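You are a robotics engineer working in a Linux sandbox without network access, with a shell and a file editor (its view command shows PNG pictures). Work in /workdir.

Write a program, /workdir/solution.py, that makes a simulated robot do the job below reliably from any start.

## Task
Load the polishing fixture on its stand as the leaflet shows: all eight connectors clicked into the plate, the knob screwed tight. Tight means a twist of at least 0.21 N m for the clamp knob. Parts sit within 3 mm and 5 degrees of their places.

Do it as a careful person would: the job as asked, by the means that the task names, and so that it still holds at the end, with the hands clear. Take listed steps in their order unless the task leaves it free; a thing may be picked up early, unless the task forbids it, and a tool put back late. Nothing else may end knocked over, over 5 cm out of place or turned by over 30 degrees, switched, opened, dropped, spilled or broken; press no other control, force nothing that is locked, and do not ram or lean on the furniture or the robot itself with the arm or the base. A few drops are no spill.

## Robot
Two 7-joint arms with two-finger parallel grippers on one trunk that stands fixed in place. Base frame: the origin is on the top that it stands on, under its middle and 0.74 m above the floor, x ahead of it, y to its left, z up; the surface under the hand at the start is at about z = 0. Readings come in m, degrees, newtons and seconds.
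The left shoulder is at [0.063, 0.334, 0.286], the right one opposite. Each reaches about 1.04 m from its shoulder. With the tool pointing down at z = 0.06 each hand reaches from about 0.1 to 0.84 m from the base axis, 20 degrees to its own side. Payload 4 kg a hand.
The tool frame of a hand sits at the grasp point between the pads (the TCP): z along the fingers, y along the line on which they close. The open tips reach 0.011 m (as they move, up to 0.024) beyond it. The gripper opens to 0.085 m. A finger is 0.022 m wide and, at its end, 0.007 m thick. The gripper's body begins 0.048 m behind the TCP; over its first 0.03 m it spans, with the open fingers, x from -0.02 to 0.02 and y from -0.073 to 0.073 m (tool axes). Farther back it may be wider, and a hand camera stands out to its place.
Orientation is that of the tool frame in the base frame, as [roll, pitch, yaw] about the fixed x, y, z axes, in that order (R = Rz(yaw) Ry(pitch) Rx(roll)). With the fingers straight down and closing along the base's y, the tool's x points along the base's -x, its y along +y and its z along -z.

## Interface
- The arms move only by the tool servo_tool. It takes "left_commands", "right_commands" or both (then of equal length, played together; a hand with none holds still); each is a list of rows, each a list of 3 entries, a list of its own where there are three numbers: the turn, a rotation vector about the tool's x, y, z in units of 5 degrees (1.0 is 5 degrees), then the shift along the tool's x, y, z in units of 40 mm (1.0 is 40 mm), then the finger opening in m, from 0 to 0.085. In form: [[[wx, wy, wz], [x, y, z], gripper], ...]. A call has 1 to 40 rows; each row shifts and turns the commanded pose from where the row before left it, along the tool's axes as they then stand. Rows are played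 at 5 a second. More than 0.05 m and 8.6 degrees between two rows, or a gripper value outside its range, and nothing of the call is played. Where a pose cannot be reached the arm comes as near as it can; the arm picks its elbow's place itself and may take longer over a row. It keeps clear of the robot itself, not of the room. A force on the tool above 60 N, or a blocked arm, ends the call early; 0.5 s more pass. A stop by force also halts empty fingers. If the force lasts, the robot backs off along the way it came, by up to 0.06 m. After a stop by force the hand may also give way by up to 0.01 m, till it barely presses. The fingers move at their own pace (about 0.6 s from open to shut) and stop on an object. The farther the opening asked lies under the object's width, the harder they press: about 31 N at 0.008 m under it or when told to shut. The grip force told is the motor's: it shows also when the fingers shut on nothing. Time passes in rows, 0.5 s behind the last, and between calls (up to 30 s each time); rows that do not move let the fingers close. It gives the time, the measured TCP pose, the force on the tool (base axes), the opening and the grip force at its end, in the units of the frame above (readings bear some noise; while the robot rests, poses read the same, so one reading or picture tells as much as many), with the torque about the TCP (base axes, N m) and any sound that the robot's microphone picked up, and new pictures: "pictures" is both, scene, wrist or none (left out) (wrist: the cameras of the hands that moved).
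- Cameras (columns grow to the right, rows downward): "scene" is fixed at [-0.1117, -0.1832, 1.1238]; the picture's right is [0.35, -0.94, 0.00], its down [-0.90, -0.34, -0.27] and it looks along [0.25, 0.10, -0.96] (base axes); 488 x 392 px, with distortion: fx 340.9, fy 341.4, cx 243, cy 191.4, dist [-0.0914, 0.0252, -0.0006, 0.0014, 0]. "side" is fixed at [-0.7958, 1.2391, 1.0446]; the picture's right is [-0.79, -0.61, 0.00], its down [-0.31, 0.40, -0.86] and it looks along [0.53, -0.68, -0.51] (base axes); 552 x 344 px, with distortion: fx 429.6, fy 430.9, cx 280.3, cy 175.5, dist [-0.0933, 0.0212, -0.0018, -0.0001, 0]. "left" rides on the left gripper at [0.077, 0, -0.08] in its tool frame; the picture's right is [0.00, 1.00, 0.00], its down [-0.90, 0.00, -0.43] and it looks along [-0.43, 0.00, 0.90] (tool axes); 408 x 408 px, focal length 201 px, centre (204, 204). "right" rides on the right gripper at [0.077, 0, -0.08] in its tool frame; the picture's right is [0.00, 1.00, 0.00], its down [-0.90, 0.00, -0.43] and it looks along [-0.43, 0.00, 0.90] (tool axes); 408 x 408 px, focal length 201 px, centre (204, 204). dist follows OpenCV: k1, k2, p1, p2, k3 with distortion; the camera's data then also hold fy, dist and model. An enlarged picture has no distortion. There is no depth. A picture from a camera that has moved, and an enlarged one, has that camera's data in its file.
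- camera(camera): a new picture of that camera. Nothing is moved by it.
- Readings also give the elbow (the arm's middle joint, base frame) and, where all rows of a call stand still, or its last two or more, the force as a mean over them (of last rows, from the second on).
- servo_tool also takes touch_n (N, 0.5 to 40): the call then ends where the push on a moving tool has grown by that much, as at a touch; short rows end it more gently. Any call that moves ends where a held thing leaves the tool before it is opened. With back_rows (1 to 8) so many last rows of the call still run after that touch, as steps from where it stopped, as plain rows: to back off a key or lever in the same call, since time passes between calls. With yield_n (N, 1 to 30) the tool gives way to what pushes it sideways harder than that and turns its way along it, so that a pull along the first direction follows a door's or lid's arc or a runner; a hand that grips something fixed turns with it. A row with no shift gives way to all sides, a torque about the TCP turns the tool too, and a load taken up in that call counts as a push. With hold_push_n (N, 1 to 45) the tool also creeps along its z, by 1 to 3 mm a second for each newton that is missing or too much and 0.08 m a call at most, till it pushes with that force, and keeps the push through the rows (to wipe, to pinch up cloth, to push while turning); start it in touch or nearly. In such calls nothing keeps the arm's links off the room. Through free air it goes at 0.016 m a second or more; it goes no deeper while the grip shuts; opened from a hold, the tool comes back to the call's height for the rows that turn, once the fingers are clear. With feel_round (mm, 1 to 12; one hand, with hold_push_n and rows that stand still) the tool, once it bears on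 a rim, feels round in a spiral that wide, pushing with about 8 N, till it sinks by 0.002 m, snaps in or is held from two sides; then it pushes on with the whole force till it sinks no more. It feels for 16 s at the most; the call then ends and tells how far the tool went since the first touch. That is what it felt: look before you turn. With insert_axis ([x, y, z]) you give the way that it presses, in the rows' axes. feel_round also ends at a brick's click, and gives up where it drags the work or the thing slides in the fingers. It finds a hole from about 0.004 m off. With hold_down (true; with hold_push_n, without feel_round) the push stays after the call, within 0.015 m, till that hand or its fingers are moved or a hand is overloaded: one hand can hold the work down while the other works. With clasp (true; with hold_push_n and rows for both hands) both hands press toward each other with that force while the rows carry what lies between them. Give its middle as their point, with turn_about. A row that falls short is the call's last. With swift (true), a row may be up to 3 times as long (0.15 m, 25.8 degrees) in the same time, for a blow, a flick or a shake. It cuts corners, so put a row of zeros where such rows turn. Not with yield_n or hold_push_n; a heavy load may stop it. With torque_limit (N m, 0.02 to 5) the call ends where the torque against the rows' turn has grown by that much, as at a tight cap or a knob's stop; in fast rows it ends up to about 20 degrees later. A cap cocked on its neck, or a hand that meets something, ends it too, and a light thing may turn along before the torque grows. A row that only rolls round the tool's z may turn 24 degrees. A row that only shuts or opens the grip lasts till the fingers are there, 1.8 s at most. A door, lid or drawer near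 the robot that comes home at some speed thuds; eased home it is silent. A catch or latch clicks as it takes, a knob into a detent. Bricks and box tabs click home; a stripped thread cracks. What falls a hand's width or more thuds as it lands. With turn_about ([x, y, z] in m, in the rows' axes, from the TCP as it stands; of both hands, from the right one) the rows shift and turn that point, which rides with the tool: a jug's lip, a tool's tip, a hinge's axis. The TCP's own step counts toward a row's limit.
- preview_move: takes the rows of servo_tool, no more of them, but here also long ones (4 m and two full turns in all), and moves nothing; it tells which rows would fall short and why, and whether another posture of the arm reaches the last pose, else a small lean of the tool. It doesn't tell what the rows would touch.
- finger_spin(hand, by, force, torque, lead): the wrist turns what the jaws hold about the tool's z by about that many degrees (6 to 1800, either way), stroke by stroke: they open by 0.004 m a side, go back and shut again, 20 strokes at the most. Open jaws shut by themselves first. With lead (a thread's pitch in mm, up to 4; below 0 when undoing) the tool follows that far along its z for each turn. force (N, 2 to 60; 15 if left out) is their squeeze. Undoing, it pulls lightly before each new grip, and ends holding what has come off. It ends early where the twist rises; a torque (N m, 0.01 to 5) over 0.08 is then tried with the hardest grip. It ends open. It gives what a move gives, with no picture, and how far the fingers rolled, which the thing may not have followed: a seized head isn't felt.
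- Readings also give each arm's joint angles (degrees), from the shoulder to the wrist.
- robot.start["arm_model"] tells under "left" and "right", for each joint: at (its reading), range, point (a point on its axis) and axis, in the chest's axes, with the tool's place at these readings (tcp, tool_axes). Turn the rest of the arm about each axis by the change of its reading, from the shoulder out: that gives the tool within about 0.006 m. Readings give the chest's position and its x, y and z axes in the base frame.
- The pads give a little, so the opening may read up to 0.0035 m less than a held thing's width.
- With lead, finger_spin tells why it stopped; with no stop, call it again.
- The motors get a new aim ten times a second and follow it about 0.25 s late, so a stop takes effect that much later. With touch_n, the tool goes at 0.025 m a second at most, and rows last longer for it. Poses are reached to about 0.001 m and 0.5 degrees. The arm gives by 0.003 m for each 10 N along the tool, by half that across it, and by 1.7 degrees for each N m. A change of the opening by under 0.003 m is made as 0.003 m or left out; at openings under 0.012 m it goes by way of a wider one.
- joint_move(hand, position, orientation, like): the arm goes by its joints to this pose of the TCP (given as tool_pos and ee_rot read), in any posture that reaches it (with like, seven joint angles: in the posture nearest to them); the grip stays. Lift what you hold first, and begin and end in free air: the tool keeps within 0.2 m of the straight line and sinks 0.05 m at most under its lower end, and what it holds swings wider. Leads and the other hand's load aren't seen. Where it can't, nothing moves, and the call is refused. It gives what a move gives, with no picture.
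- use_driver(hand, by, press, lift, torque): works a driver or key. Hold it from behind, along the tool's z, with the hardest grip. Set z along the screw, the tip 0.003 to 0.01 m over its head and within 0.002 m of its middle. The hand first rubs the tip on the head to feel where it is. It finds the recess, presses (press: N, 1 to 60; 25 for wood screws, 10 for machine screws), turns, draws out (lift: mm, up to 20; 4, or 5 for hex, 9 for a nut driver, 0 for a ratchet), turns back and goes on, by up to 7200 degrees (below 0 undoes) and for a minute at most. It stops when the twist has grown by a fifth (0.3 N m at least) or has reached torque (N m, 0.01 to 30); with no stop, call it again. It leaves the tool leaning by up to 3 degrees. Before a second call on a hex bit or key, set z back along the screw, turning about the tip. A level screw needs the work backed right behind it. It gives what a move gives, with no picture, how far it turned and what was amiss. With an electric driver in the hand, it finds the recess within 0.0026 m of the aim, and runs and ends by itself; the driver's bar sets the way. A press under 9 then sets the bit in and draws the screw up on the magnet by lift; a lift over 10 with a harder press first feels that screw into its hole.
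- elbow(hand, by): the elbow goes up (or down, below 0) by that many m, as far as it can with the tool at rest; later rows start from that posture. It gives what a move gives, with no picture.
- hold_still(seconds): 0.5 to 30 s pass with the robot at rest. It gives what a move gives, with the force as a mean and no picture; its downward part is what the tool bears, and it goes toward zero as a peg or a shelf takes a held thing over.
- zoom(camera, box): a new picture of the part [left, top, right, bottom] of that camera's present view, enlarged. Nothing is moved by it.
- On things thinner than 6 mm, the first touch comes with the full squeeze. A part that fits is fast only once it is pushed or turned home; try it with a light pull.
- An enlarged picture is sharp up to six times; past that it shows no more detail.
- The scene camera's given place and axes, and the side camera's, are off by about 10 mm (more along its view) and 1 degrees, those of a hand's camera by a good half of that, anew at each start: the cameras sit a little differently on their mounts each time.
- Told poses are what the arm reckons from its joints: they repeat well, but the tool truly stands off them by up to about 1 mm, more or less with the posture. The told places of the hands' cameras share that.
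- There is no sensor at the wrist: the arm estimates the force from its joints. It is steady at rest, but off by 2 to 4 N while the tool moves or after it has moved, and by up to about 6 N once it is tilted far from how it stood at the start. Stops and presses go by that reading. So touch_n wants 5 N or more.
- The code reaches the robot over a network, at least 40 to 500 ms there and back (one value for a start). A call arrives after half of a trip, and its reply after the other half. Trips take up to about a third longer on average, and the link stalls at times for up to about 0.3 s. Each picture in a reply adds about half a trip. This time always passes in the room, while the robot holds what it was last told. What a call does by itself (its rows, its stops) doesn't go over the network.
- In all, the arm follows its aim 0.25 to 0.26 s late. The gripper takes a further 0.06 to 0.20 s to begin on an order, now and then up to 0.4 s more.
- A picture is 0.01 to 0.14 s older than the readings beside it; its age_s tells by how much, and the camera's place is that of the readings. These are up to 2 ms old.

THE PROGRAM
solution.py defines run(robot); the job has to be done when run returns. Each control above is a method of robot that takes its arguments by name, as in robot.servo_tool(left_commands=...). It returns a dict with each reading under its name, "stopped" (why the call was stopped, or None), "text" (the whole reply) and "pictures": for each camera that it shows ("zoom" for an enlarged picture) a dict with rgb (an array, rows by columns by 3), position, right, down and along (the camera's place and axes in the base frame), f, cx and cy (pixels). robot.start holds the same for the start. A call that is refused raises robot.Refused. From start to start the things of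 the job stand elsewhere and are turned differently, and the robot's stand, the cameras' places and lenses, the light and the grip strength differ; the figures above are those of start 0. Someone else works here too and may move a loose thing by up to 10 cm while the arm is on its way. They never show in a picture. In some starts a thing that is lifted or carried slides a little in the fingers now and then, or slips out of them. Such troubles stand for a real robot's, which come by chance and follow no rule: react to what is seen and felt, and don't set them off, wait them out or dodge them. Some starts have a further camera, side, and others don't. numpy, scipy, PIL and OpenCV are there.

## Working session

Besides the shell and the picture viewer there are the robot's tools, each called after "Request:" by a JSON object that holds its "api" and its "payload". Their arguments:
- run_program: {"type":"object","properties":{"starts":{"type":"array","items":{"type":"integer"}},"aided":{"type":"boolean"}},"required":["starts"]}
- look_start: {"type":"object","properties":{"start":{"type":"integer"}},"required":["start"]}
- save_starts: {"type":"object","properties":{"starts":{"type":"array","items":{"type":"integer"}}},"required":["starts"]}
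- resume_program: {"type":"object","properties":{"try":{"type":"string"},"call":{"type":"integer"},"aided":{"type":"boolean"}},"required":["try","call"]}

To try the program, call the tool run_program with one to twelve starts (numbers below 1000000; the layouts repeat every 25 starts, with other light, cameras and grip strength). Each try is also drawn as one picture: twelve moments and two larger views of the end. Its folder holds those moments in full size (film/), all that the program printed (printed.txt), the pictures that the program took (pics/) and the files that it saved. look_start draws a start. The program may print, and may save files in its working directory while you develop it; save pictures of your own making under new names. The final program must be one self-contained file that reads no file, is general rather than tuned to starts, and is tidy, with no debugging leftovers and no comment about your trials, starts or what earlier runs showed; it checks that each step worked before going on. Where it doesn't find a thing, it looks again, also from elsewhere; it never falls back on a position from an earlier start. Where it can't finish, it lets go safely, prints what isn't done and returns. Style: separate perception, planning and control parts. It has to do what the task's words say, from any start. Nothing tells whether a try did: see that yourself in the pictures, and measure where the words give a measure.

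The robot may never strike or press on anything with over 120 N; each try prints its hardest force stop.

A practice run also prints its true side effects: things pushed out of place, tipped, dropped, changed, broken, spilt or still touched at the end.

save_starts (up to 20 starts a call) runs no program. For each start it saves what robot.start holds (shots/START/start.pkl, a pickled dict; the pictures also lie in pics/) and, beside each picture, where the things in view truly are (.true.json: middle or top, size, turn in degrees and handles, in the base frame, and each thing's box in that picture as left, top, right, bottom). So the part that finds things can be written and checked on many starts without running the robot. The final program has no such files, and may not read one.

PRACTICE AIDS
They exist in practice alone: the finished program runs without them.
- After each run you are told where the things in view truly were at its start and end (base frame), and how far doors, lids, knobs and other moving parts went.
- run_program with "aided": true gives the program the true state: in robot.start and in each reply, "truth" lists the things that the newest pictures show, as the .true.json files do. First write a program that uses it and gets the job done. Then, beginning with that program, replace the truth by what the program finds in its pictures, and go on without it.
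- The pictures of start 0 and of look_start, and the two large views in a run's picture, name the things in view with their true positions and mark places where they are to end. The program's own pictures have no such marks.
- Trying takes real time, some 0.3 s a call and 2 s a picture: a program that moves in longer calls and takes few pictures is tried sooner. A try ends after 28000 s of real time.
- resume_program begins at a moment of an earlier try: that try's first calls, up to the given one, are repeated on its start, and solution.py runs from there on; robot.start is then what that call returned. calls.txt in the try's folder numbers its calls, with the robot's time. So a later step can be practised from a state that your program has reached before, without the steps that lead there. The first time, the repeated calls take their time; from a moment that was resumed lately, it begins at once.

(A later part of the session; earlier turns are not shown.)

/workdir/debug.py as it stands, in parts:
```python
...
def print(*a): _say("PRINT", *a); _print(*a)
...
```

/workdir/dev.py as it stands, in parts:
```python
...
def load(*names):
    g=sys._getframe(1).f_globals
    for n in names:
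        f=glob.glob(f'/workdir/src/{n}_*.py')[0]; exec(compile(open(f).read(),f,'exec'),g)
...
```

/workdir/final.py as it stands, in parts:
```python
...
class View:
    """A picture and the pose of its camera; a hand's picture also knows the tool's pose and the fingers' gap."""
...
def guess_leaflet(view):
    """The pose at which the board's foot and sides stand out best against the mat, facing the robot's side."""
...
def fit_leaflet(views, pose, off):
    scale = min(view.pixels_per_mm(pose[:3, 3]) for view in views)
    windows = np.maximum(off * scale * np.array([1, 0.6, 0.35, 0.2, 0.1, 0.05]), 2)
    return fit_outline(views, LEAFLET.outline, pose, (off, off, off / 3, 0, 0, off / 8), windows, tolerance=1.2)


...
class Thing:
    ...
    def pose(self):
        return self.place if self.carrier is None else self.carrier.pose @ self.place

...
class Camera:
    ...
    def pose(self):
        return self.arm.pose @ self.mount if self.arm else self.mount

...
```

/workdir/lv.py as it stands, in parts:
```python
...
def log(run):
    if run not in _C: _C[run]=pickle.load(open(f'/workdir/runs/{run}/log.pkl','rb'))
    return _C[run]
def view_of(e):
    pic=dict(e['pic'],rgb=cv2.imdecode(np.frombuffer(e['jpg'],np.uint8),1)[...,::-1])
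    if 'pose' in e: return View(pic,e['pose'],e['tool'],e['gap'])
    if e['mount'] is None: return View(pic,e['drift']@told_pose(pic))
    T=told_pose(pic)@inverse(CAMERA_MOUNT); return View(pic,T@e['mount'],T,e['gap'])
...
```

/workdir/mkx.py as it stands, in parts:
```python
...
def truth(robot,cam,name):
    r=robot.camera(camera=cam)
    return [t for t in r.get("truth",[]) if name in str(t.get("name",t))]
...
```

```bash
cd /workdir && cat src/f_arm.py; cat src/d_search.py
```

```text
# ======================================================================================================
# Planning
# ======================================================================================================

TWISTS = np.array([0, -20, 20, -45, 45, -70, 70, -100, 100])
JOINT_SPEED = 20.0
JOINT_STIFFNESS, DRIVE_STIFFNESS = 970.0, 3100.0
FAR = 0.03


class Kinematics:
    """An arm's joints, built from the model that the robot tells; it stands straight up with all joints at zero."""

    def __init__(self, model, chest):
        self.limits = np.array(model["range"], float)
        self.axes, self.points = unit(np.array(model["axis"], float)), apply(chest, model["point"])
        self.home = chest @ frame(model["tcp"], Rotation.from_matrix(np.transpose(model["tool_axes"])).as_matrix())
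        self.axes = self.axes @ chest[:3, :3].T
        (self.home,), (self.points,), (self.axes,) = self.forward(-np.array([model["at"]]))
        self.shoulder = self.points[1]
        self.upper, self.fore = np.diff(self.points[[1, 3, 5], 2])
        self.hand = np.linalg.norm(self.home[:3, 3] - self.points[5])

    def forward(self, joints, count=7):
        """The tool's poses and the joints' points and axes, with the first count joints turned."""
        turn, shift = np.tile(np.eye(3), (len(joints), 1, 1)), np.zeros((len(joints), 3))
        points, axes = np.zeros((2, len(joints), 7, 3))
        for k in range(7):
            points[:, k], axes[:, k] = turn @ self.points[k] + shift, turn @ self.axes[k]
            if k < count:
                turn = turn @ rotations(self.axes[k], joints[:, k])
                shift = points[:, k] - turn @ self.points[k]
        tools = np.tile(np.eye(4), (len(joints), 1, 1))
        tools[:, :3, :3], tools[:, :3, 3] = turn @ self.home[:3, :3], turn @ self.home[:3, 3] + shift
        return tools, points, axes

    def solve(self, tools, twists):
        """The joint angles that reach the tools' poses with the third joint at twists; nan where there are none."""
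        wrists = tools[:, :3, 3] - self.hand * tools[:, :3, 2]
        x, y, z = (wrists - self.shoulder).T
        sign = np.sign(self.axes[:, 2])
        stretch = (x * x + y * y + z * z - self.upper ** 2 - self.fore ** 2) / (2 * self.upper * self.fore)
        bend = np.arccos(np.clip(stretch, -1, 0.995))
        swing = np.radians(twists) * sign[2]
        ahead, aside = self.fore * np.sin(bend) * (np.cos(swing), np.sin(swing))
        level = np.sqrt(np.maximum(x * x + y * y - aside ** 2, 1e-6))
        joints = np.zeros((len(tools), 7))
        joints[:, :4] = np.degrees([sign[0] * (np.arctan2(y, x) - np.arctan2(aside, level)),
                                    np.arctan2(level, z) - np.arctan2(ahead, self.upper + self.fore * np.cos(bend)),
                                    np.radians(twists), bend]).T
        for _ in range(3):
            _, points, axes = self.forward(joints, 4)
            slopes = np.cross(axes[:, [0, 1, 3]], points[:, 5:6] - points[:, [0, 1, 3]])
            step = np.linalg.solve(slopes @ slopes.transpose(0, 2, 1) + 1e-6 * np.eye(3),
                                   slopes @ (wrists - points[:, 5])[..., None])
            joints[:, [0, 1, 3]] += np.clip(np.degrees(step[..., 0]), -15, 15)
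        straight, points, _ = self.forward(joints, 4)
        rest = self.home[:3, :3] @ straight[:, :3, :3].transpose(0, 2, 1) @ tools[:, :3, :3] @ self.home[:3, :3].T
        joints[:, 4:] = np.degrees([sign[4] * np.arctan2(rest[:, 1, 2], rest[:, 0, 2]),
                                    np.arccos(np.clip(rest[:, 2, 2], -1, 1)),
                                    sign[6] * np.arctan2(rest[:, 2, 1], -rest[:, 2, 0])]).T
        joints[np.linalg.norm(wrists - points[:, 5], axis=1) > MM] = np.nan
        return joints

    def postures(self, tools):
        """For each pose, the joint angles of each twist with the wrist bent either way."""
        joints = self.solve(np.repeat(tools, len(TWISTS), axis=0), np.tile(TWISTS, len(tools)))
        joints = joints.reshape(len(tools), -1, 7)
        flipped = joints * (1, 1, 1, 1, 1, -1, 1) + (0, 0, 0, 0, 180, 0, 180)
        return (np.concatenate([joints, flipped], axis=1) + 180) % 360 - 180

    def compliance(self, joints):
        """The matrix that takes a force of the tool to how far the arm gives: joints and drive act as springs."""
        (tool,), (points,), (axes,) = self.forward(joints[None])
        levers = np.cross(axes[:4], tool[:3, 3] - points[:4])
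        return levers.T @ levers / JOINT_STIFFNESS + np.eye(3) / DRIVE_STIFFNESS

    def strain(self, joints):
        """What a posture costs for being near a joint's end or a straight wrist or elbow; inf if it is too near."""
        room = np.minimum(joints - self.limits[:, 0], self.limits[:, 1] - joints) / (6, 6, 6, 2.5, 6, 4, 8)
        room = np.concatenate([room, np.abs(joints[..., [3, 5]]) / (18, 11)], axis=-1)
        cost = 6 * np.sum(np.clip(1.5 - room / 2, 0, 1) ** 2, axis=-1) + np.abs(joints[..., 2]) / 45
        return np.where(np.all(room > 1, axis=-1), cost, np.inf)


def balls(points, radius):
    """Obstacles are balls: rows of x, y, z and radius. These are given in millimetres."""
    points = np.reshape(points, (-1, 3))
    return np.column_stack([points, np.broadcast_to(radius, len(points))]) * MM


def rod_balls(start, end, radius):
    count = int(np.linalg.norm(np.subtract(end, start)) / (0.7 * np.min(radius))) + 2
    return balls(np.linspace(start, end, count), radius)


def sheet_balls(corner, one, other, radius):
    """A parallelogram from its corner along two sides."""
    steps = [np.linspace(0, 1, int(np.linalg.norm(side) / (1.4 * radius)) + 2) for side in (one, other)]
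    return balls(np.add(corner, np.array(list(itertools.product(*steps))) @ np.array([one, other])), radius)


def disc_balls(radius, height, size):
    rings = np.linspace(0, radius - 0.75 * size, int(radius / size / 1.3) + 1)
    return balls([ring * heading(angle) + height * UP for ring in rings
                  for angle in np.linspace(0, 360, int(5 * ring / size) + 1, endpoint=False)], size)


def moved_balls(pose, group):
    return np.column_stack([apply(pose, group[:, :3]), group[:, 3]])


def leaflet_balls():
    side, back = np.array([205.0, 0, 0]), np.array([0, 90.0, 0])
    foot, top = np.add(LEAFLET_FOOT, (0, 6, -3)), np.add(LEAFLET_TOP, (0, 4, -5))
    cheeks = [rod_balls(sign * side + foot + share * (top - foot), sign * side + back + share * (top - back), 13)[::2]
              for sign in (-1, 1) for share in np.linspace(0, 0.9, 12)]
    return np.vstack([sheet_balls(foot - side, 2 * side, top - foot, 13),
                      sheet_balls(back - 0.9 * side, 1.8 * side, top - back - 20 * UP, 28), *cheeks])


BODIES = {
    STAND: np.vstack([sheet_balls((-73, -48, -2), (146, 0, 0), (0, 96, 0), 12), disc_balls(39, 23, 10),
                      balls([(-26, 0, 35), (26, 0, 35)], 6)]),
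    HOLDER: np.vstack([sheet_balls((-79, -16, 0), (158, 0, 0), (0, 32, 0), 9), balls(SLOT_SPOTS + 8 * UP, 11)]),
    PLATE: np.vstack([disc_balls(65, 5, 8), balls((0, 0, 18), 14), rod_balls((0, 0, 30), (0, 0, 78), 6.5),
                      rod_balls((0, 0, 84), (0, 0, 91), 4.7)]),
    GUIDE: np.vstack([disc_balls(62, -1, 7), balls([(0, 0, 10), (0, 0, 14)], 16)]),
    LARGE_RING: disc_balls(28, 6, 9),
    SMALL_RING: disc_balls(21, 6, 9),
    KNOB: balls((0, 0, 5), 17),
    CONNECTOR: np.vstack([rod_balls((0, 0, 4), (0, 0, 21), 5.8), rod_balls((0, 0, 27), (0, 0, 40), 4),
                          rod_balls((0, 0, 44), (0, 0, 53), 2.8)]),
    LEAFLET: leaflet_balls(),
}
PARTITION = sheet_balls((-900, 25, 0), (1800, 0, 0), (0, 0, 320), 45)
MAST = np.vstack([disc_balls(52, 25, 25), sheet_balls((-95, -10, 80), (130, 0, 0), (0, 20, 0), 28),
                  rod_balls((-10, 0, 100), (-160, 0, 710), 26), rod_balls((-160, 0, 710), (-140, 0, 850), 30),
                  balls((-130, 0, 880), 90)])
HAND_BODY = np.array([box((-40, 40), (-40, 40), (-130, -78)), box((0, 70), (-22, 22), (-120, -86)),
                      box((55, 108), (-24, 24), (-118, -70)), box((0, 86), (-56, 56), (-175, -128)),
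                      box((-55, 0), (-30, 30), (-122, -80))])
LINK_RADII = np.array([0.055, 0.052, 0.048])
SELF_MARGIN = 6 * MM
APPROACH_SHARES = (0, 0.06, 0.14, 0.26, 0.45, 0.7, 1)


def link_ends(tools, points):
    """The ends of upper arm, forearm and wrist."""
    return np.concatenate([points[:, [1, 3, 5]], (tools[:, :3, 3] - 0.135 * tools[:, :3, 2])[:, None]], axis=1)


def hand_room(tools, gap, obstacles):
    """For each pose, the distance from the hand to the nearest obstacle, up to FAR. Each pose may have its own."""
    boxes = np.vstack([finger_boxes(gap), HAND_BODY])
    local = (obstacles[..., :3] - tools[:, None, :3, 3]) @ tools[:, :3, :3]
    radii = np.broadcast_to(obstacles[..., 3], local.shape[:2])
    outside = np.maximum(boxes[:, 0].min(axis=0) - local, local - boxes[:, 1].max(axis=0)).max(axis=-1)
    near = np.nonzero(outside < radii + FAR)
    points, least = local[near].astype(np.float32), np.inf
    for low, high in boxes.astype(np.float32):
        least = np.minimum(least, np.sum(np.square(points - np.clip(points, low, high)), axis=-1))
    room = np.full(len(tools), FAR)
    np.minimum.at(room, near[0], np.sqrt(least) - radii[near])
    return room


def hand_height(tools, gap):
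    """For each pose, the height of the hand's lowest corner."""
    boxes = np.vstack([finger_boxes(gap), HAND_BODY])
    middles, halves = boxes.mean(axis=1).T, (boxes[:, 1] - boxes[:, 0]).T / 2
    return tools[:, 2, 3] + np.min(tools[:, 2, :3] @ middles - np.abs(tools[:, 2, :3]) @ halves, axis=1)


def rod_room(starts, ends, obstacles):
    """For each rod, the distance from its axis to the nearest obstacle."""
    lengths = np.linalg.norm(ends - starts, axis=1, keepdims=True)
    ways, centres = (ends - starts) / lengths, obstacles[:, :3]
    along = ways @ centres.T - np.sum(ways * starts, axis=1, keepdims=True)
    square = np.sum(centres ** 2, axis=1) - 2 * starts @ centres.T + np.sum(starts ** 2, axis=1, keepdims=True)
    nearest = np.clip(along, 0, lengths)
    return np.min(np.sqrt(np.abs(square - 2 * along * nearest + nearest ** 2)) - obstacles[:, 3], axis=1, initial=1.0)


def load_room(poses, kind, obstacles, floor):
    """For each pose of a carried part, its distance to the nearest obstacle or the floor, up to FAR."""
    local = (obstacles[:, :3] - poses[:, None, :3, 3]) @ poses[:, :3, :3]
    half = kind.size[2] * MM / 2
    aside = np.maximum(np.hypot(local[..., 0], local[..., 1]) - kind.radius, 0)
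    room = np.hypot(aside, np.maximum(np.abs(local[..., 2] - half) - half, 0)) - obstacles[:, 3]
    lowest = poses[:, 2, 3] + np.minimum(2 * half * poses[:, 2, 2], 0) - kind.radius * np.hypot(*poses[:, 2, :2].T)
    return np.minimum(room.min(axis=1, initial=FAR), lowest - floor)


def column_balls(kinematics):
    return rod_balls(kinematics.points[0] * (1, 1, 0) / MM, kinematics.shoulder / MM, 52)


def box_balls(low, high, cell=28 * MM):
    counts = np.ceil((high - low) / cell)
    size = (high - low) / counts
    centres = low + size * (np.array(list(np.ndindex(*counts.astype(int)))) + 0.5)
    return balls(centres / MM, np.linalg.norm(size) / 2 / MM)


def arm_balls(kinematics, joints, gap):
    """An arm as an obstacle to the other one, with the margin that the robot itself keeps between them."""
    tools, points, _ = kinematics.forward(np.array([joints]))
    ends = link_ends(tools, points)[0] / MM
    hand = np.vstack([box_balls(*corners) for corners in (*finger_boxes(gap), *HAND_BODY)])
    links = [rod_balls(start, end, radius / MM + 4) for start, end, radius in zip(ends, ends[1:], LINK_RADII)]
    return np.vstack([column_balls(kinematics), moved_balls(tools[0], hand), *links]) + (0, 0, 0, SELF_MARGIN)


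class Space:
    """The room that one arm has among obstacles."""

    def __init__(self, kinematics, obstacles, floor=0.0):
        self.kinematics, self.floor = kinematics, floor
        self.others = obstacles[obstacles[:, 2] + obstacles[:, 3] > 0.1]
        self.obstacles = np.vstack([obstacles, column_balls(kinematics)])

    def links_room(self, joints, gap):
        """The room of the links, among the obstacles and to the arm's own hand."""
        tools, points, _ = self.kinematics.forward(joints)
        ends = link_ends(tools, points)
        tall = np.vstack([self.others, column_balls(self.kinematics)])
        rooms = [rod_room(ends[:, k], ends[:, k + 1], tall if k else self.others) - LINK_RADII[k] for k in range(3)]
        upper_arm = np.linspace(ends[:, 0], ends[:, 1], 7, axis=1)
        upper_arm = np.concatenate([upper_arm, np.full((len(joints), 7, 1), LINK_RADII[0])], axis=2)
        return np.min([*rooms, hand_room(tools, gap, upper_arm), ends[..., 2].min(axis=1) - 0.06], axis=0)

    def room(self, joints, gap, load=None):
        """The room of the whole arm; load is the kind of a carried part and its pose in the tool frame."""
        tools = self.kinematics.forward(joints)[0]
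        low, high = tools[:, :3, 3].min(axis=0) - 0.3, tools[:, :3, 3].max(axis=0) + 0.3
        near = self.obstacles[np.all((self.obstacles[:, :3] > low) & (self.obstacles[:, :3] < high), axis=1)]
        rooms = [self.links_room(joints, gap), hand_room(tools, gap, near), hand_height(tools, gap) - self.floor]
        if load:
            rooms.append(load_room(tools @ load[1], load[0], near, self.floor))
        return np.min(rooms, axis=0)

    def approaches(self, tools, backs, gap):
        """Postures from which the hand can come straight to the tools' poses, starting these shifts back.

        Gives their costs, inf where it can't, and the joint angles at the start: one row of them for each pose.
        """
        def drawn_back(share):
            poses = tools.copy()
            poses[:, :3, 3] += share * backs
            return poses

        levels = np.array([self.kinematics.postures(drawn_back(share)) for share in (0, 0.5, 1)])
        cost = self.kinematics.strain(levels).max(axis=0)
        cost[~(np.abs(np.diff(levels, axis=0)).max(axis=(0, 3)) < 40)] = np.inf
        heights = hand_height(tools, gap)
        cost[heights < self.floor - MM] = np.inf
        for index in np.flatnonzero(np.isfinite(cost).any(axis=1)):
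            near = np.linalg.norm(self.obstacles[:, :2] - tools[index, :2, 3], axis=1) - self.obstacles[:, 3] < 0.25
            near &= self.obstacles[:, 2] + self.obstacles[:, 3] > heights[index]
            column = np.array([shifted(tools[index], share * backs[index]) for share in APPROACH_SHARES])
            cost[index] += crowding(hand_room(column, gap, self.obstacles[near]).min(), 1.5 * MM, 8 * MM)
        open_ones = np.nonzero(np.isfinite(cost))
        for level in levels[[0, 2]]:
            for chunk in np.array_split(np.arange(len(open_ones[0])), len(open_ones[0]) // 500 + 1):
                where = open_ones[0][chunk], open_ones[1][chunk]
                cost[where] += crowding(self.links_room(level[where], gap), 8 * MM, FAR) / 2
        return cost, np.nan_to_num(levels[2])


def crowding(room, least, ample):
    """What it costs to have only this much room."""
    return np.where(room < least, np.inf, 12 * np.clip((ample - room) / (ample - least), 0, 1) ** 2)


def travel_time(starts, ends):
    return np.abs(ends - starts).max(axis=-1) / JOINT_SPEED


def mat_share(view):
    """For each pixel, how much it looks like the bench mat: the greenest wide surface in the picture."""
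    image = cv2.GaussianBlur(view.image, None, 0.7)
    light = image.sum(axis=2) + 1
    tint = image / light[..., None]
    green = (tint @ (-0.6, 1, -0.4)) * (view.free > 0) * (light > 150)
    seeds = green >= np.percentile(green, 90)
    off = np.linalg.norm(tint - np.median(tint[seeds], axis=0), axis=2)
    return np.clip((0.04 - off) / 0.015, 0, 1).astype(np.float32) * (light > 0.42 * np.median(light[seeds]))


class TableMap:
    """A view laid flat on the table: 1 where something lies, -1 on the bare mat, 0 where it isn't shown."""

    def __init__(self, view, centre, reach, cell=2.5 * MM, height=8 * MM):
        steps = np.arange(-reach, reach, cell)
        self.cell, self.slack = cell, (1.5 + 1.2 / view.pixels_per_mm(np.append(centre[:2], 0))) * MM
        self.points = np.stack(np.broadcast_arrays(centre[0] + steps, centre[1] + steps[:, None], height), axis=-1)
        pixels = view.project(self.points)
        self.filled = ((1 - 2 * sample(mat_share(view), pixels)) * view.shows(pixels)).astype(np.float32)

    def stencil(self, length, width, is_round, yaw, band=12 * MM):
        half = int((np.hypot(length, width) / 2 + self.slack + band) / self.cell) + 1
        y, x = np.mgrid[-half:half + 1, -half:half + 1] * self.cell
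        along, across, _ = np.moveaxis(np.stack([x, y, 0 * x], axis=-1) @ turning((0, 0, yaw)), -1, 0)
        if is_round:
            out = np.hypot(x, y) - length / 2
        else:
            out = np.maximum(np.abs(along) - length / 2, np.abs(across) - width / 2)
        inside = np.clip(-out / self.slack, 0, 1) * (out > -band)
        around = np.clip(out / self.slack - 0.3, 0, 1) * (out < self.slack + band)
        return ((inside / inside.sum() - around / around.sum()) / 2).astype(np.float32)

    def guesses(self, kind, count=3, least=0.6):
        """The poses at which the kind's footprint stands out best against the mat."""
        yaws = [0] if kind.is_round else np.arange(0, 180, 6)
        length, width = np.array(kind.size[:2]) * MM
        match = np.array([cv2.filter2D(self.filled, -1, self.stencil(length, width, kind.is_round, yaw),
                                       borderType=cv2.BORDER_CONSTANT) for yaw in yaws])
        best, poses = match.max(axis=0), []
        while len(poses) < count and best.max() > least:
            row, column = np.unravel_index(best.argmax(), best.shape)
            poses.append(upright(*self.points[row, column, :2], 0, yaws[match[:, row, column].argmax()]))
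            best[np.linalg.norm(self.points - self.points[row, column], axis=-1) < max(0.7 * width, 0.04)] = 0
        return poses


def best_yaws(view, kind, pose):
    """The turns of a plate or a guide at which its circle of eight sockets or holes matches the view."""
    shifts = list(itertools.product((-2 * MM, 0, 2 * MM), repeat=2))
    poses = np.array([pose @ upright(x, y, 0, yaw) for yaw in np.arange(0, 45, 3) for x, y in shifts])
    reach = max(1.5, 2 * view.pixels_per_mm(pose[:3, 3]))
    best = poses[edge_support(view, view.brightness(), kind.outline, poses, reach).argmax()]
    return [best @ upright(0, 0, 0, yaw) for yaw in np.arange(0, kind.period, 45)]


def fit_on_table(view, kind, pose, any_yaw=False):
    """Fit a part that stands upright within a few millimetres of the pose."""
    scale = view.pixels_per_mm(pose[:3, 3])
    starts = [pose @ upright(shift * MM, 0) for shift in (0, *kind.echoes)]
    if any_yaw and kind.is_round and kind.period:
        starts = best_yaws(view, kind, pose)
    windows = np.maximum(np.array([5, 3, 1.5, 0.8, 0.5]) * scale, 2)
    spread = (4, 4, 0.7 * (kind.radius > 0.02), 0, 0, 4 if kind.period else 0)
    outline, tolerance = kind.outline or connector_outline(view, pose), max(0.6, kind.rough * scale)
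    fits = [fit_outline([view], outline, start, spread, windows, tolerance=tolerance) for start in starts]
    return max(fits, key=lambda fit: fit.score * fit.seen)


LEANING = [(lean, direction) for lean in (8, 16, 24) for direction in range(0, 360, 45)]
LEDGES = (0, 8, 16, 30, 42)


def askew_guesses(view, kind, near, reach, count=6):
    """Poses near this one at which the rim of a round part shows best.

    It may lean on something, or lie level on a low ledge or at the height of that pose.
    """
    radius, height = kind.profile[1]
    rim, step = Outline(circle_edge((0, 0, height), radius, 28)), (1.5 + radius / 20) * MM
    rests = [frame(kind.radius * np.sin(np.radians(lean)) * UP, turning(lean * heading(direction)))
             for lean, direction in LEANING]
    rests += [frame(ledge * UP) for ledge in (*np.multiply(LEDGES, MM), near[2, 3])]
    spots = np.array(list(itertools.product(np.arange(-reach, reach, step), repeat=2))) + near[:2, 3]
    channels, found = (view.brightness(), 0.4 * mat_share(view)), []
    blur = max(1.5, step / MM * view.pixels_per_mm(near[:3, 3]))
    for rest in rests:
        poses = np.tile(rest, (len(spots), 1, 1))
        poses[:, :2, 3] = spots
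        support = sum(edge_support(view, channel, rim, poses, blur) for channel in channels)
        found += [(support[k], poses[k]) for k in np.argsort(-support)[:2]]
    return [pose for _, pose in sorted(found, key=lambda pair: -pair[0])[:count]]


def fit_askew(view, kind, near, reach):
    """Fit a round part that has come to rest on something, within reach of a pose."""
    scale = view.pixels_per_mm(near[:3, 3])
    windows, tolerance = np.maximum(np.array([5, 4, 3, 1.5, 0.8, 0.5]) * scale, 2), max(0.6, kind.rough * scale)
    rim = Outline(kind.outline.rows[np.hypot(*kind.outline.points[:, :2].T) > 0.95 * kind.radius])
    starts = [near]
    for guess in askew_guesses(view, kind, near, reach):
        guess = fit_outline([view], rim, guess, (4, 4, 4, 3, 3, 0), windows[:3]).pose
        starts += best_yaws(view, kind, guess) if kind.period else [guess]
    spread = (4, 4, 5, 5, 5, 4 if kind.period else 0)
    fits = [fit_outline([view], kind.outline, start, spread, windows, tolerance=tolerance) for start in starts]
    return max(fits, key=lambda fit: fit.score * fit.seen * (fit.pose[2, 3] > -3 * MM))


def guess_leaflet(view):
    """The pose at which the board's foot and sides stand out best against the mat, facing the robot's side."""
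    rows = LEAFLET.outline.rows
    sparse = Outline(rows[(rows[:, 2] < 150)][::2])
    sparse.contrast[:] = 1
    mat = mat_share(view) * 0.4
    spots = np.array(list(itertools.product(np.arange(0.1, 0.9, 0.02), np.arange(-0.6, 0.6, 0.02), [0])))
    found = []
    for yaw in np.arange(-170, -10, 4):
        poses = np.tile(upright(0, 0, 0, yaw), (len(spots), 1, 1))
        poses[:, :3, 3] = spots
        support = edge_support(view, mat, sparse, poses, 16 * view.pixels_per_mm(np.array([0.4, 0, 0])))
        found.append((support.max(), poses[support.argmax()]))
    return [pose for _, pose in sorted(found, key=lambda pair: -pair[0])[:4]]


def fit_leaflet(views, pose, off):
    scale = min(view.pixels_per_mm(pose[:3, 3]) for view in views)
    windows = np.maximum(off * scale * np.array([1, 0.6, 0.35, 0.2, 0.1, 0.05]), 2)
    return fit_outline(views, LEAFLET.outline, pose, (off, off, off / 3, 0, 0, off / 8), windows, tolerance=1.2)


def mat_corners(view):
    """The corners of the part of the mat that the view shows, counter-clockwise."""
    table = TableMap(view, (0.3, 0), 1.1, 5 * MM, 0.0)
    bare = cv2.morphologyEx((table.filled < -0.8).astype(np.uint8), cv2.MORPH_OPEN, np.ones((4, 4)))
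    count, labels, stats, _ = cv2.connectedComponentsWithStats(bare)
    wide = [k for k in range(1, count) if stats[k, cv2.CC_STAT_AREA] * table.cell ** 2 > 0.006]
    hull = cv2.convexHull(table.points[np.isin(labels, wide)][:, :2].astype(np.float32))
    return cv2.approxPolyDP(hull, 0.012, True)[:, 0].astype(float)


def bench_frame(stand, leaflet):
    """The stand's frame, which is square with the bench, turned so that y points to the leaflet's side."""
    return stand @ upright(0, 0, 0, 0 if stand[:3, 1] @ leaflet[:3, 1] > 0 else 180)


def find_partition(corners, bench, leaflet):
    """The frame of the partition, which stands behind both the mat and the leaflet; y points through it."""
    feet = apply(leaflet, [(-0.21, 0.1, 0), (0.21, 0.1, 0)])[:, :2]
    return bench @ upright(0, np.max((np.vstack([corners, feet]) - bench[:2, 3]) @ bench[:2, 1]))


def placed_outline(kind, pose):
    rows = kind.outline.rows.copy()
    rows[:, 0:3] = apply(pose, kind.outline.points) / MM
    rows[:, 3:6], rows[:, 6:9] = kind.outline.tangents @ pose[:3, :3].T, kind.outline.normals @ pose[:3, :3].T
    return rows


def find_drift(view, landmarks):
    """The move from a fixed camera's told place to the one from which it sees the (kind, pose) landmarks."""
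    eye = frame(view.eye)
    outline = Outline(*[placed_outline(kind, inverse(eye) @ pose) for kind, pose in landmarks])
    coarse = Outline(outline.rows[::3])
    steps = np.arange(-12, 13) * 4 * MM
    poses = np.array([shifted(eye, (x, y, 0)) for x in steps for y in steps])
    start = poses[edge_support(view, view.brightness(), coarse, poses, 2).argmax()]
    fit = fit_outline([view], outline, start, (10, 10, 15, 0.6, 0.6, 0.8), (5, 4, 3, 2, 2))
    return eye @ inverse(fit.pose), fit.score
```

View /workdir/runs/032_start80/film.png

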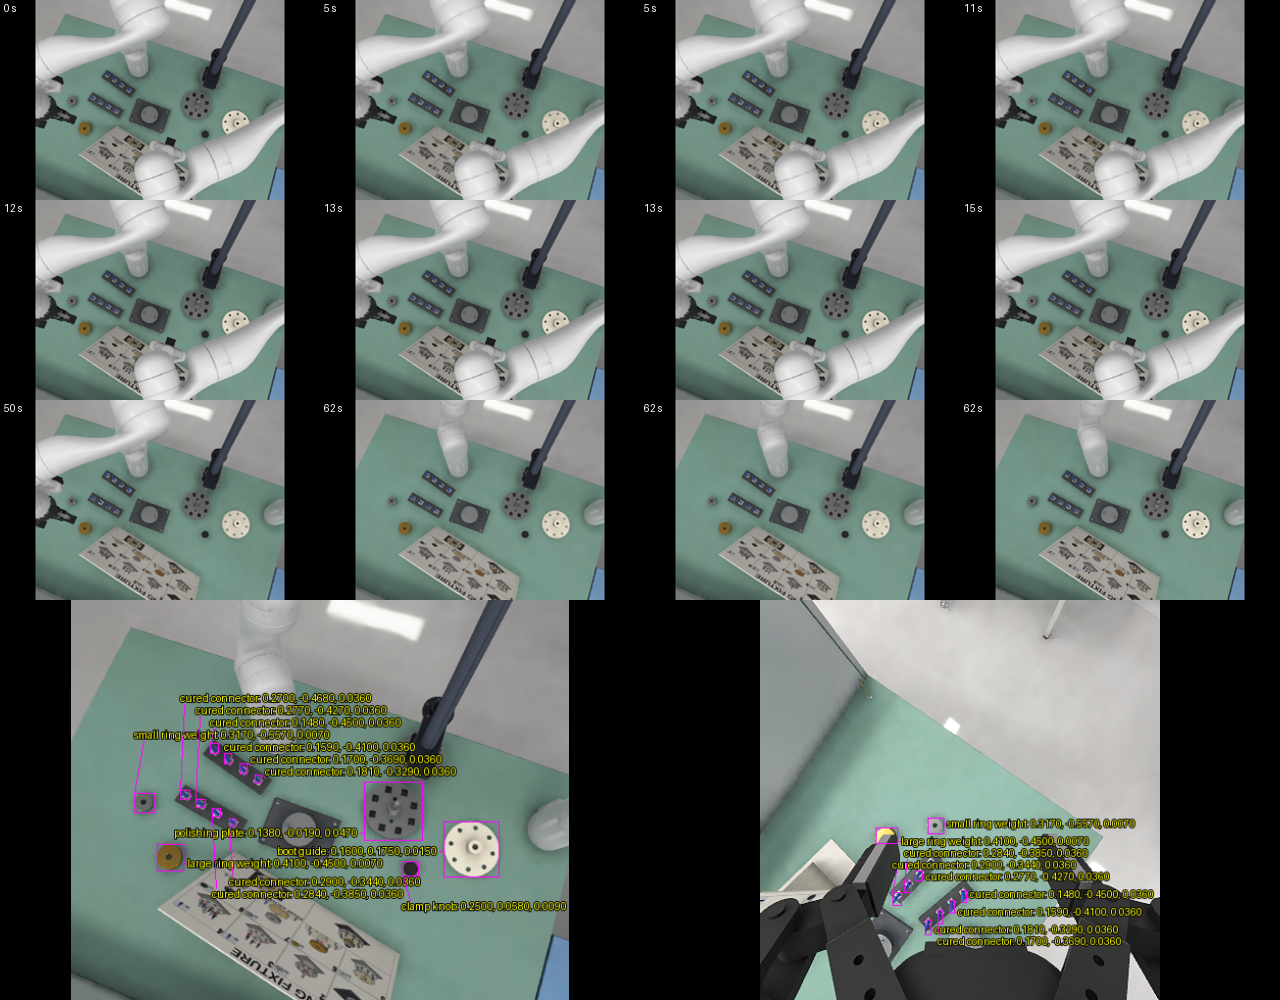

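```bash
cd /workdir && ls runs/032_start80/ runs/032_start80/film runs/032_start80/pics | head -70; cat src/b_view.py; cat lay.py; cat lv.py
```

```text
runs/032_start80/:
calls.txt
debug.txt
film
film.png
log.pkl
pics
printed.txt
solution.py

runs/032_start80/film:
00_0s.png
01_5s.png
02_5s.png
03_11s.png
04_12s.png
05_13s.png
06_13s.png
07_15s.png
08_50s.png
09_62s.png
10_62s.png
11_62s.png

runs/032_start80/pics:
000_left.json
000_left.png
000_right.json
000_right.png
000_scene.json
000_scene.png
000_side.json
000_side.png
001_zoom.json
001_zoom.png
002_zoom.json
002_zoom.png
003_left.json
003_left.png
004_zoom.json
004_zoom.png
005_zoom.json
005_zoom.png
006_zoom.json
006_zoom.png
008_zoom.json
008_zoom.png
009_zoom.json
009_zoom.png
010_zoom.json
010_zoom.png
011_zoom.json
011_zoom.png
012_right.json
012_right.png
013_zoom.json
013_zoom.png
014_zoom.json
014_zoom.png
016_zoom.json
016_zoom.png
017_zoom.json
017_zoom.png
018_scene.json
018_scene.png
019_scene.json
019_scene.png
020_zoom.json
020_zoom.png
021_zoom.json


# ======================================================================================================
# Perception
# ======================================================================================================

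SIGHT_LINE = frame((0.077, 0.0, -0.08), turning((0, -25.5, 0)))


def told_pose(picture):
    axes = np.stack([picture["right"], picture["down"], picture["along"]], axis=1)
    return frame(picture["position"], Rotation.from_matrix(axes).as_matrix())


class View:
    """A picture and the pose of its camera; a hand's picture also knows the tool's pose and the fingers' gap."""

    def __init__(self, picture, pose, tool=None, gap=None):
        self.image = picture["rgb"].astype(np.float32)
        self.pose, self.tool, self.gap = pose, tool, gap
        self.focal = np.array([picture["f"], picture.get("fy", picture["f"])])
        self.centre = np.array([picture["cx"], picture["cy"]]) - 0.5
        self.distortion = picture.get("dist")
        self.size = np.array(self.image.shape[1::-1])
        self.free = np.ones(self.image.shape[:2], np.uint8)
        if gap is not None:
            for low, high in finger_boxes(gap):
                self.hide(apply(self.tool, box_corners(low - MM, high + MM)))

    @property
    def eye(self):
        return self.pose[:3, 3]

    def hide(self, points):
        """Leave out what lies behind a convex body."""
        pixels = np.clip(self.project(points), -1e4, 1e4)
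        cv2.fillConvexPoly(self.free, cv2.convexHull(np.round(pixels).astype(np.int32)), 0)

    def project(self, points):
        local = (points - self.eye) @ self.pose[:3, :3]
        flat = local[..., :2] / np.maximum(local[..., 2:], 1e-4)
        if self.distortion is not None:
            k1, k2, p1, p2, k3 = self.distortion
            x, y = np.moveaxis(np.clip(flat, -2, 2), -1, 0)
            r2 = x * x + y * y
            scale = 1 + r2 * (k1 + r2 * (k2 + r2 * k3))
            flat = np.stack([x * scale + 2 * p1 * x * y + p2 * (r2 + 2 * x * x),
                             y * scale + 2 * p2 * x * y + p1 * (r2 + 2 * y * y)], axis=-1)
        return flat * self.focal + self.centre

    def shows(self, pixels, border=2):
        inside = np.clip(pixels, border, self.size - 1 - border)
        column, row = np.moveaxis(inside.astype(int), -1, 0)
        return np.all(inside == pixels, axis=-1) & (self.free[row, column] > 0)

    def brightness(self):
        return np.log(self.image.mean(axis=2) + 15)

    def is_blue(self):
        image = cv2.GaussianBlur(self.image, None, 0.8)
        return (image @ np.float32([-0.5, -0.5, 1]) > 0.11 * (image.sum(axis=2) + 30)).astype(np.float32)

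    def pixels_per_mm(self, point):
        return self.focal[0] * MM / max((point - self.eye) @ self.pose[:3, 2], 0.01)


def sample(image, pixels):
    return cv2.remap(image, pixels.astype(np.float32), None, cv2.INTER_LINEAR, borderMode=cv2.BORDER_REPLICATE)


class Outline:
    """Sample points on the edges of a part, in its own frame.

    Each has a tangent and an outward normal. Its contrast is 1 where the picture is brighter outside
    the edge, -1 where it is darker and 0 where either can be. Its facing is 1 if the edge shows only
    while its normal faces the camera, -1 if only while it faces away, and 0 if it always shows.
    """

    def __init__(self, *pieces):
        self.rows = np.vstack(pieces)
        self.points = self.rows[:, 0:3] * MM
        self.tangents, self.normals = self.rows[:, 3:6], self.rows[:, 6:9]
        self.contrast, self.facing = self.rows[:, 9], self.rows[:, 10]


def edge_rows(points, tangents, normals, contrast, facing):
    ones = np.ones((len(points), 1))
    return np.hstack([points, ones * tangents, ones * normals, ones * contrast, ones * facing])


def line_edge(start, end, normal, count, contrast=0, facing=0):
    """Samples on a straight edge given in millimetres."""
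    tangent = unit(np.subtract(end, start, dtype=float))
    return edge_rows(np.linspace(start, end, count), tangent, normal, contrast, facing)


def circle_edge(centre, radius, count, contrast=0, facing=0):
    """Samples on a level circle given in millimetres."""
    normals = np.array([heading(angle) for angle in np.arange(count) * 360 / count])
    return edge_rows(np.add(centre, radius * normals), np.cross(UP, normals), normals, contrast, facing)


def polygon_edge(centre, sides, count, contrast=0, facing=0):
    """Samples on a level polygon; each side is (direction, distance, half length) in millimetres."""
    rows = []
    for direction, distance, half in sides:
        normal, along = heading(direction), heading(direction + 90) * half * 0.8
        middle = np.add(centre, normal * distance)
        rows.append(line_edge(middle - along, middle + along, normal, count, contrast, facing))
    return np.vstack(rows)


def rectangle_edge(centre, length, width, count, contrast=0, facing=0):
    x, y = length / 2, width / 2
    sides = [(0, x, y), (90, y, x), (180, x, y), (270, y, x)]
    return polygon_edge(centre, sides, count, contrast, facing)


def block_edge(centre, length, width, height, count, contrast):
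    """The silhouette of a block: its foot on the near sides, its top on the far ones."""
    return np.vstack([rectangle_edge(centre, length, width, count, contrast, 1),
                      rectangle_edge(np.add(centre, height * UP), length, width, count, contrast, -1)])


def slope_kernel(offsets):
    weights = offsets * np.exp(-offsets * offsets / 1.3)
    return weights[None] / np.sum(offsets * weights)


PROFILE_STEP = 0.5
SLOPE_KERNEL = slope_kernel(np.arange(-5, 6) * PROFILE_STEP)
FAINTEST_EDGE = 2.0


def find_edges(view, outline, pose, window):
    """Look across each visible sample for an edge.

    Gives the samples' indices, the normals in the picture, the pixels found and whether one was found.
    """
    points, turn = apply(pose, outline.points), pose[:3, :3].T
    normals = outline.normals @ turn
    pixels = view.project(points)
    visible = view.shows(pixels) & (outline.facing * np.sum((view.eye - points) * normals, axis=1) >= 0)
    index = np.flatnonzero(visible)
    if not len(index):
        return index, np.zeros((0, 2)), np.zeros((0, 2)), np.zeros(0, bool)
    points, pixels = points[index], pixels[index]
    along = unit(view.project(points + 1e-4 * outline.tangents[index] @ turn) - pixels)
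    across = along[:, ::-1] * (1, -1)
    outward = view.project(points + 1e-4 * normals[index]) - pixels
    across *= np.where(np.sum(across * outward, axis=1) < 0, -1, 1)[:, None]
    reach = int(window / PROFILE_STEP) + 6
    offsets = np.arange(-reach, reach + 1) * PROFILE_STEP
    line = pixels[:, None] + across[:, None] * offsets[:, None]
    profile = sum(sample(view.image, line + side * along[:, None]) for side in (-1.2, 0, 1.2)) / 3
    slope = cv2.filter2D(profile, -1, SLOPE_KERNEL)[:, 5:-5]
    strength = np.sqrt(np.mean(slope ** 2, axis=2))
    left, middle, right, offsets = strength[:, :-2], strength[:, 1:-1], strength[:, 2:], offsets[6:-6]
    peak = (middle >= left) & (middle > right) & (middle > FAINTEST_EDGE)
    peak &= outline.contrast[index, None] * slope[:, 1:-1].sum(axis=2) >= 0
    merit = peak * np.sqrt(middle) * np.exp(-0.5 * (offsets / window) ** 2)
    best = np.arange(len(index)), merit.argmax(axis=1)
    nudge = 0.5 * (left[best] - right[best]) / np.minimum(left[best] - 2 * middle[best] + right[best], -1e-6)
    found = pixels + across * (offsets[best[1]] + PROFILE_STEP * np.clip(nudge, -1, 1))[:, None]
    return index, across, found, peak[best]


@dataclass
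class Fit:
    """A fitted pose, the share of the visible samples that lie on an edge, and the share that is visible."""
    pose: np.ndarray
    score: float
    seen: float


def fit_outline(views, outline, pose, spread, windows, axes=None, tolerance=0.8):
    """Move an outline onto the edges in the views.

    spread tells how far the pose may be off along (mm) and about (degrees) the given axes, the base's
    by default. windows are the pixels searched to either side, round by round.
    """
    axes = np.eye(3) if axes is None else axes
    spread = np.maximum(spread, 1e-4)
    change = np.zeros(6)

    def moved(by):
        return frame(pose[:3, 3] + axes @ by[:3] * MM, turning(axes @ by[3:]) @ pose[:3, :3])

    def misses(by):
        at = moved(by)
        return np.concatenate([np.sum((view.project(apply(at, outline.points[index])) - found) * across, axis=1)
                               for view, (index, across, found, _) in zip(views, edges)])

    for window in windows:
        edges = [find_edges(view, outline, moved(change), window) for view in views]
        found_any = np.concatenate([edge[3] for edge in edges])
        if found_any.sum() < 5:
            return Fit(moved(change), 0.0, 0.0)
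        miss = misses(change)
        jacobian = np.stack([(misses(change + 0.01 * step) - miss) / 0.01 for step in np.eye(6)], axis=1)
        step = np.zeros(6)
        for scale in window * np.array([1.0, 0.5, 0.3, 0.2, 0.15, 0.15]):
            weight = found_any / (1 + ((miss + jacobian @ step) / scale) ** 2) ** 2 / max(scale, 0.6) ** 2
            normal = (jacobian.T * weight) @ jacobian + np.diag(spread ** -2.0)
            step = -np.linalg.solve(normal, (jacobian.T * weight) @ miss + change / spread ** 2)
        change += step
    on_edge = found_any & (np.abs(misses(change)) < tolerance)
    expected = len(views) * np.sum(np.where(outline.facing == 0, 1.0, 0.5))
    return Fit(moved(change), float(on_edge.mean()), len(on_edge) / expected)
import json,glob,pickle,numpy as np
def truth(s):
    T={}; C={}
    for f in glob.glob(f'/workdir/shots/{s}/pics/*.true.json'):
        d=json.load(open(f))
        for t in d['things']:
            if t['name']=='cured connector': C[tuple(t['centre'])]=t
            else: T[t['name']]=t
    T['conn']=list(C.values())
    return T
if __name__=='__main__':
    N=['polishing plate','boot guide','large ring weight','small ring weight','clamp knob','far connector holder','near connector holder','leaflet']
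    for s in range(20):
        T=truth(s); print(s,len(T['conn']),' | '.join((f"{n.split()[0][:3]} {T[n]['centre'][0]:.2f},{T[n]['centre'][1]:.2f}"+(f",{T[n]['yaw']:.0f}" if n[-3:] in('der','let') else '')) if n in T else '-' for n in N))
# view logged pictures: python3 lv.py run n n n ... [-c cols] [-s scale] [-n (no overlay)]
from dev import *
G=globals(); load('a','b','c','d','d2','e','f','g')
CAMERA_MOUNT = frame((0.077, 0.0, -0.0796), np.array([[0, -0.90254, -0.43061], [1, 0, 0], [0, -0.43061, 0.90254]]))
KINDS={k.name:k for k in (STAND,HOLDER,PLATE,GUIDE,LARGE_RING,SMALL_RING,KNOB,CONNECTOR,LEAFLET)}
_C={}
def log(run):
    if run not in _C: _C[run]=pickle.load(open(f'/workdir/runs/{run}/log.pkl','rb'))
    return _C[run]
def view_of(e):
    pic=dict(e['pic'],rgb=cv2.imdecode(np.frombuffer(e['jpg'],np.uint8),1)[...,::-1])
    if 'pose' in e: return View(pic,e['pose'],e['tool'],e['gap'])
    if e['mount'] is None: return View(pic,e['drift']@told_pose(pic))
    T=told_pose(pic)@inverse(CAMERA_MOUNT); return View(pic,T@e['mount'],T,e['gap'])
def picture(e,overlay=True,scale=1.0,gamma=1.0):
    v=view_of(e); im=cv2.resize((255*(np.clip(v.image[...,::-1],0,255)/255)**gamma).astype(np.uint8),None,fx=scale,fy=scale,interpolation=cv2.INTER_CUBIC)
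    if overlay:
        for tag,name,pin,pout,s in e['fits']:
            k=KINDS[name]; o=KNOB_CAP_OUTLINE if k is KNOB and tag=='held' else k.outline or connector_outline(v,pout)
            im=draw(G,v,o,pout,scale=scale,im=im)
    cv2.putText(im,str(e['n']),(4,16),0,.55,(0,255,255),2)
    return im
if __name__=='__main__':
    a=sys.argv[1:]; opt=lambda k,d:(float(a.pop(a.index(k)+1)),a.remove(k))[0] if k in a else d
    c=int(opt('-c',3)); s=opt('-s',1.0); gm=opt('-g',1.0); ov='-n' not in a; a=[x for x in a if x!='-n']
    L=log(a[0]); mont([picture(L[int(n)-1],ov,s,gm) for n in a[1:]],'v/a.png',c,1)
```

```bash
cd /workdir && cat > m43.py <<'EOF'
# leaflet fit: start view against the last film frame (arms at rest)
from lv import *
import glob, os, re, lay
def best(view):
    fits=[fit_leaflet([view],g,20) for g in guess_leaflet(view)]
    return sorted(fits,key=lambda f:-f.score)
for run in sorted(glob.glob('runs/03[0-2]_start*'))+sorted(glob.glob('runs/029_start*')):
    run=run[5:]; s=int(run.split('start')[1])
    try: L=pickle.load(open(f'runs/{run}/log.pkl','rb'))
    except Exception as e: print(run,e); continue
    T=lay.truth(s%25).get('leaflet')
    sc=[e for e in L if e['cam']=='scene' and e['pic'].get('dist') is not None]
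    e=sc[2] if len(sc)>2 else sc[-1]
    out=[]
    last=cv2.imread(sorted(glob.glob(f'runs/{run}/film/*.png'))[-1])
    v=view_of(e)
    views=[v]
    if last.shape[:2]==v.image.shape[:2]: views.append(View(dict(e['pic'],rgb=last[...,::-1]),e['pose']))
    for w in views:
        fs=best(w); err=[np.hypot(*(f.pose[:2,3]-T['centre'][:2]))*1e3 if T else -1 for f in fs]
        wrong=max([f.score for f,x in zip(fs,err) if x>25],default=0)
        out.append(f"s{fs[0].score:.2f}/{fs[0].seen:.2f} err{err[0]:4.0f} wrong{wrong:.2f}")
    print(run,' | '.join(out),flush=True)
EOF
time python3 m43.py
```

```text
030_start0 s0.99/1.00 err   0 wrong0.00
030_start1 s0.89/1.00 err   2 wrong0.00
030_start10 s0.98/1.00 err 382 wrong0.98
030_start14 s0.81/1.00 err   5 wrong0.00
030_start4 s0.94/1.00 err   2 wrong0.00
030_start5 s0.96/0.93 err   1 wrong0.00
031_start51 s0.93/1.00 err   1 wrong0.00
031_start52 s0.84/1.00 err   1 wrong0.00
031_start55 s0.89/1.00 err   1 wrong0.00
031_start56 s0.89/1.00 err   1 wrong0.00
031_start57 s0.94/1.00 err   1 wrong0.00
031_start59 s0.94/1.00 err   0 wrong0.00
031_start60 s0.88/1.00 err 371 wrong0.88
031_start63 s0.93/1.00 err   1 wrong0.00
031_start64 s0.86/0.94 err   2 wrong0.00
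031_start66 s0.86/1.00 err   2 wrong0.00
031_start68 s0.96/1.00 err   1 wrong0.00
031_start69 s0.86/1.00 err   2 wrong0.00
032_start52 s0.84/1.00 err   1 wrong0.00
032_start53 s0.93/1.00 err   1 wrong0.00
032_start54 s0.99/1.00 err   4 wrong0.00
032_start57 s0.94/1.00 err   1 wrong0.00
032_start58 s1.00/0.84 err   2 wrong0.00
032_start61 s0.90/1.00 err   2 wrong0.00
032_start62 s0.93/1.00 err   4 wrong0.00
032_start65 s0.88/1.00 err   1 wrong0.00
032_start67 s0.91/1.00 err   3 wrong0.00
032_start77 s0.91/1.00 err   1 wrong0.00
032_start80 s0.38/1.00 err 247 wrong0.38
032_start82 s0.89/1.00 err   1 wrong0.00
029_start17 s0.99/1.00 err   1 wrong0.00
029_start18 s0.87/1.00 err   1 wrong0.00
029_start19 s1.00/1.00 err   3 wrong0.00
029_start27 s0.99/1.00 err   1 wrong0.00
029_start28 s0.99/1.00 err   0 wrong0.00
029_start30 s0.93/1.00 err   2 wrong0.00
029_start31 s0.93/1.00 err   1 wrong0.00
029_start32 s0.96/1.00 err   2 wrong0.00
029_start34 s0.93/1.00 err   8 wrong0.00
029_start39 s0.92/0.72 err   1 wrong0.00
029_start41 s0.87/1.00 err   1 wrong0.00
029_start50 s0.98/1.00 err   5 wrong0.00
real	0m37.872s
user	0m34.897s
sys	0m1.243s
```

```bash
cd /workdir && python3 - <<'EOF'
import cv2,glob,json
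for r in ('032_start80','032_start65','032_start53'):
    print(cv2.imread(sorted(glob.glob(f'runs/{r}/film/*.png'))[-1]).shape, cv2.imread(f'runs/{r}/pics/000_scene.png').shape)
EOF
```

```text
(400, 640, 3) (392, 488, 3)
(400, 640, 3) (392, 488, 3)
(400, 640, 3) (392, 488, 3)
```

```bash
cd /workdir && sed -i 's/    if last.shape\[:2\]==v.image.shape\[:2\]: views.append(View(dict(e\[.pic.\],rgb=last\[...,::-1\]),e\[.pose.\]))/    h,w=v.image.shape[:2]; k=min(400\/h,640\/w); W,H=round(w*k),round(h*k); x0,y0=(640-W)\/\/2,(400-H)\/\/2; views.append(View(dict(e["pic"],rgb=cv2.resize(last[y0:y0+H,x0:x0+W],(w,h),interpolation=cv2.INTER_AREA)[...,::-1]),e["pose"]))/' m43.py && time python3 m43.py
```

```text
030_start0 s0.99/1.00 err   0 wrong0.00 | s1.00/1.00 err   0 wrong0.00
030_start1 s0.89/1.00 err   2 wrong0.00 | s1.00/1.00 err   4 wrong0.00
030_start10 s0.98/1.00 err 382 wrong0.98 | s1.00/1.00 err 382 wrong1.00
030_start14 s0.81/1.00 err   5 wrong0.00 | s1.00/1.00 err   5 wrong0.00
030_start4 s0.94/1.00 err   2 wrong0.00 | s1.00/1.00 err   2 wrong0.00
030_start5 s0.96/0.93 err   1 wrong0.00 | s0.93/0.93 err   1 wrong0.26
031_start51 s0.93/1.00 err   1 wrong0.00 | s1.00/1.00 err   1 wrong0.00
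031_start52 s0.84/1.00 err   1 wrong0.00 | s0.99/1.00 err   2 wrong0.00
031_start55 s0.89/1.00 err   1 wrong0.00 | s1.00/1.00 err   1 wrong0.00
031_start56 s0.89/1.00 err   1 wrong0.00 | s1.00/1.00 err   1 wrong0.00
031_start57 s0.94/1.00 err   1 wrong0.00 | s0.96/1.00 err   1 wrong0.00
031_start59 s0.94/1.00 err   0 wrong0.00 | s1.00/1.00 err   1 wrong0.00
031_start60 s0.88/1.00 err 371 wrong0.88 | s0.97/1.00 err 370 wrong0.97
031_start63 s0.93/1.00 err   1 wrong0.00 | s1.00/1.00 err   1 wrong0.27
031_start64 s0.86/0.94 err   2 wrong0.00 | s0.93/0.94 err   2 wrong0.00
031_start66 s0.86/1.00 err   2 wrong0.00 | s1.00/1.00 err   2 wrong0.00
031_start68 s0.96/1.00 err   1 wrong0.00 | s1.00/1.00 err   1 wrong0.00
031_start69 s0.86/1.00 err   2 wrong0.00 | s0.96/1.00 err   2 wrong0.00
032_start52 s0.84/1.00 err   1 wrong0.00 | s0.99/1.00 err   2 wrong0.00
032_start53 s0.93/1.00 err   1 wrong0.00 | s1.00/1.00 err   1 wrong0.00
032_start54 s0.99/1.00 err   4 wrong0.00 | s1.00/1.00 err   3 wrong0.00
032_start57 s0.94/1.00 err   1 wrong0.00 | s0.96/1.00 err   2 wrong0.00
032_start58 s1.00/0.84 err   2 wrong0.00 | s1.00/0.84 err   2 wrong0.00
032_start61 s0.90/1.00 err   2 wrong0.00 | s1.00/1.00 err   3 wrong0.00
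032_start62 s0.93/1.00 err   4 wrong0.00 | s1.00/1.00 err   4 wrong0.00
032_start65 s0.88/1.00 err   1 wrong0.00 | s1.00/1.00 err   1 wrong0.00
032_start67 s0.91/1.00 err   3 wrong0.00 | s0.99/1.00 err   4 wrong0.00
032_start77 s0.91/1.00 err   1 wrong0.00 | s1.00/1.00 err   2 wrong0.00
032_start80 s0.38/1.00 err 247 wrong0.38 | s1.00/0.80 err   1 wrong0.00
032_start82 s0.89/1.00 err   1 wrong0.00 | s1.00/1.00 err   3 wrong0.00
029_start17 s0.99/1.00 err   1 wrong0.00 | s1.00/1.00 err   1 wrong0.00
029_start18 s0.87/1.00 err   1 wrong0.00 | s1.00/1.00 err   1 wrong0.00
029_start19 s1.00/1.00 err   3 wrong0.00 | s1.00/1.00 err   3 wrong0.00
029_start27 s0.99/1.00 err   1 wrong0.00 | s1.00/1.00 err   1 wrong0.00
029_start28 s0.99/1.00 err   0 wrong0.00 | s1.00/1.00 err   0 wrong0.00
029_start30 s0.93/1.00 err   2 wrong0.00 | s1.00/1.00 err   2 wrong0.00
029_start31 s0.93/1.00 err   1 wrong0.00 | s1.00/1.00 err   1 wrong0.00
029_start32 s0.96/1.00 err   2 wrong0.00 | s1.00/1.00 err   1 wrong0.00
029_start34 s0.93/1.00 err   8 wrong0.00 | s0.94/1.00 err   7 wrong0.00
029_start39 s0.92/0.72 err   1 wrong0.00 | s1.00/0.72 err   1 wrong0.00
029_start41 s0.87/1.00 err   1 wrong0.00 | s0.93/1.00 err   1 wrong0.00
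029_start50 s0.98/1.00 err   5 wrong0.00 | s1.00/1.00 err   5 wrong0.00
real	1m13.057s
user	1m11.056s
sys	0m1.164s
```

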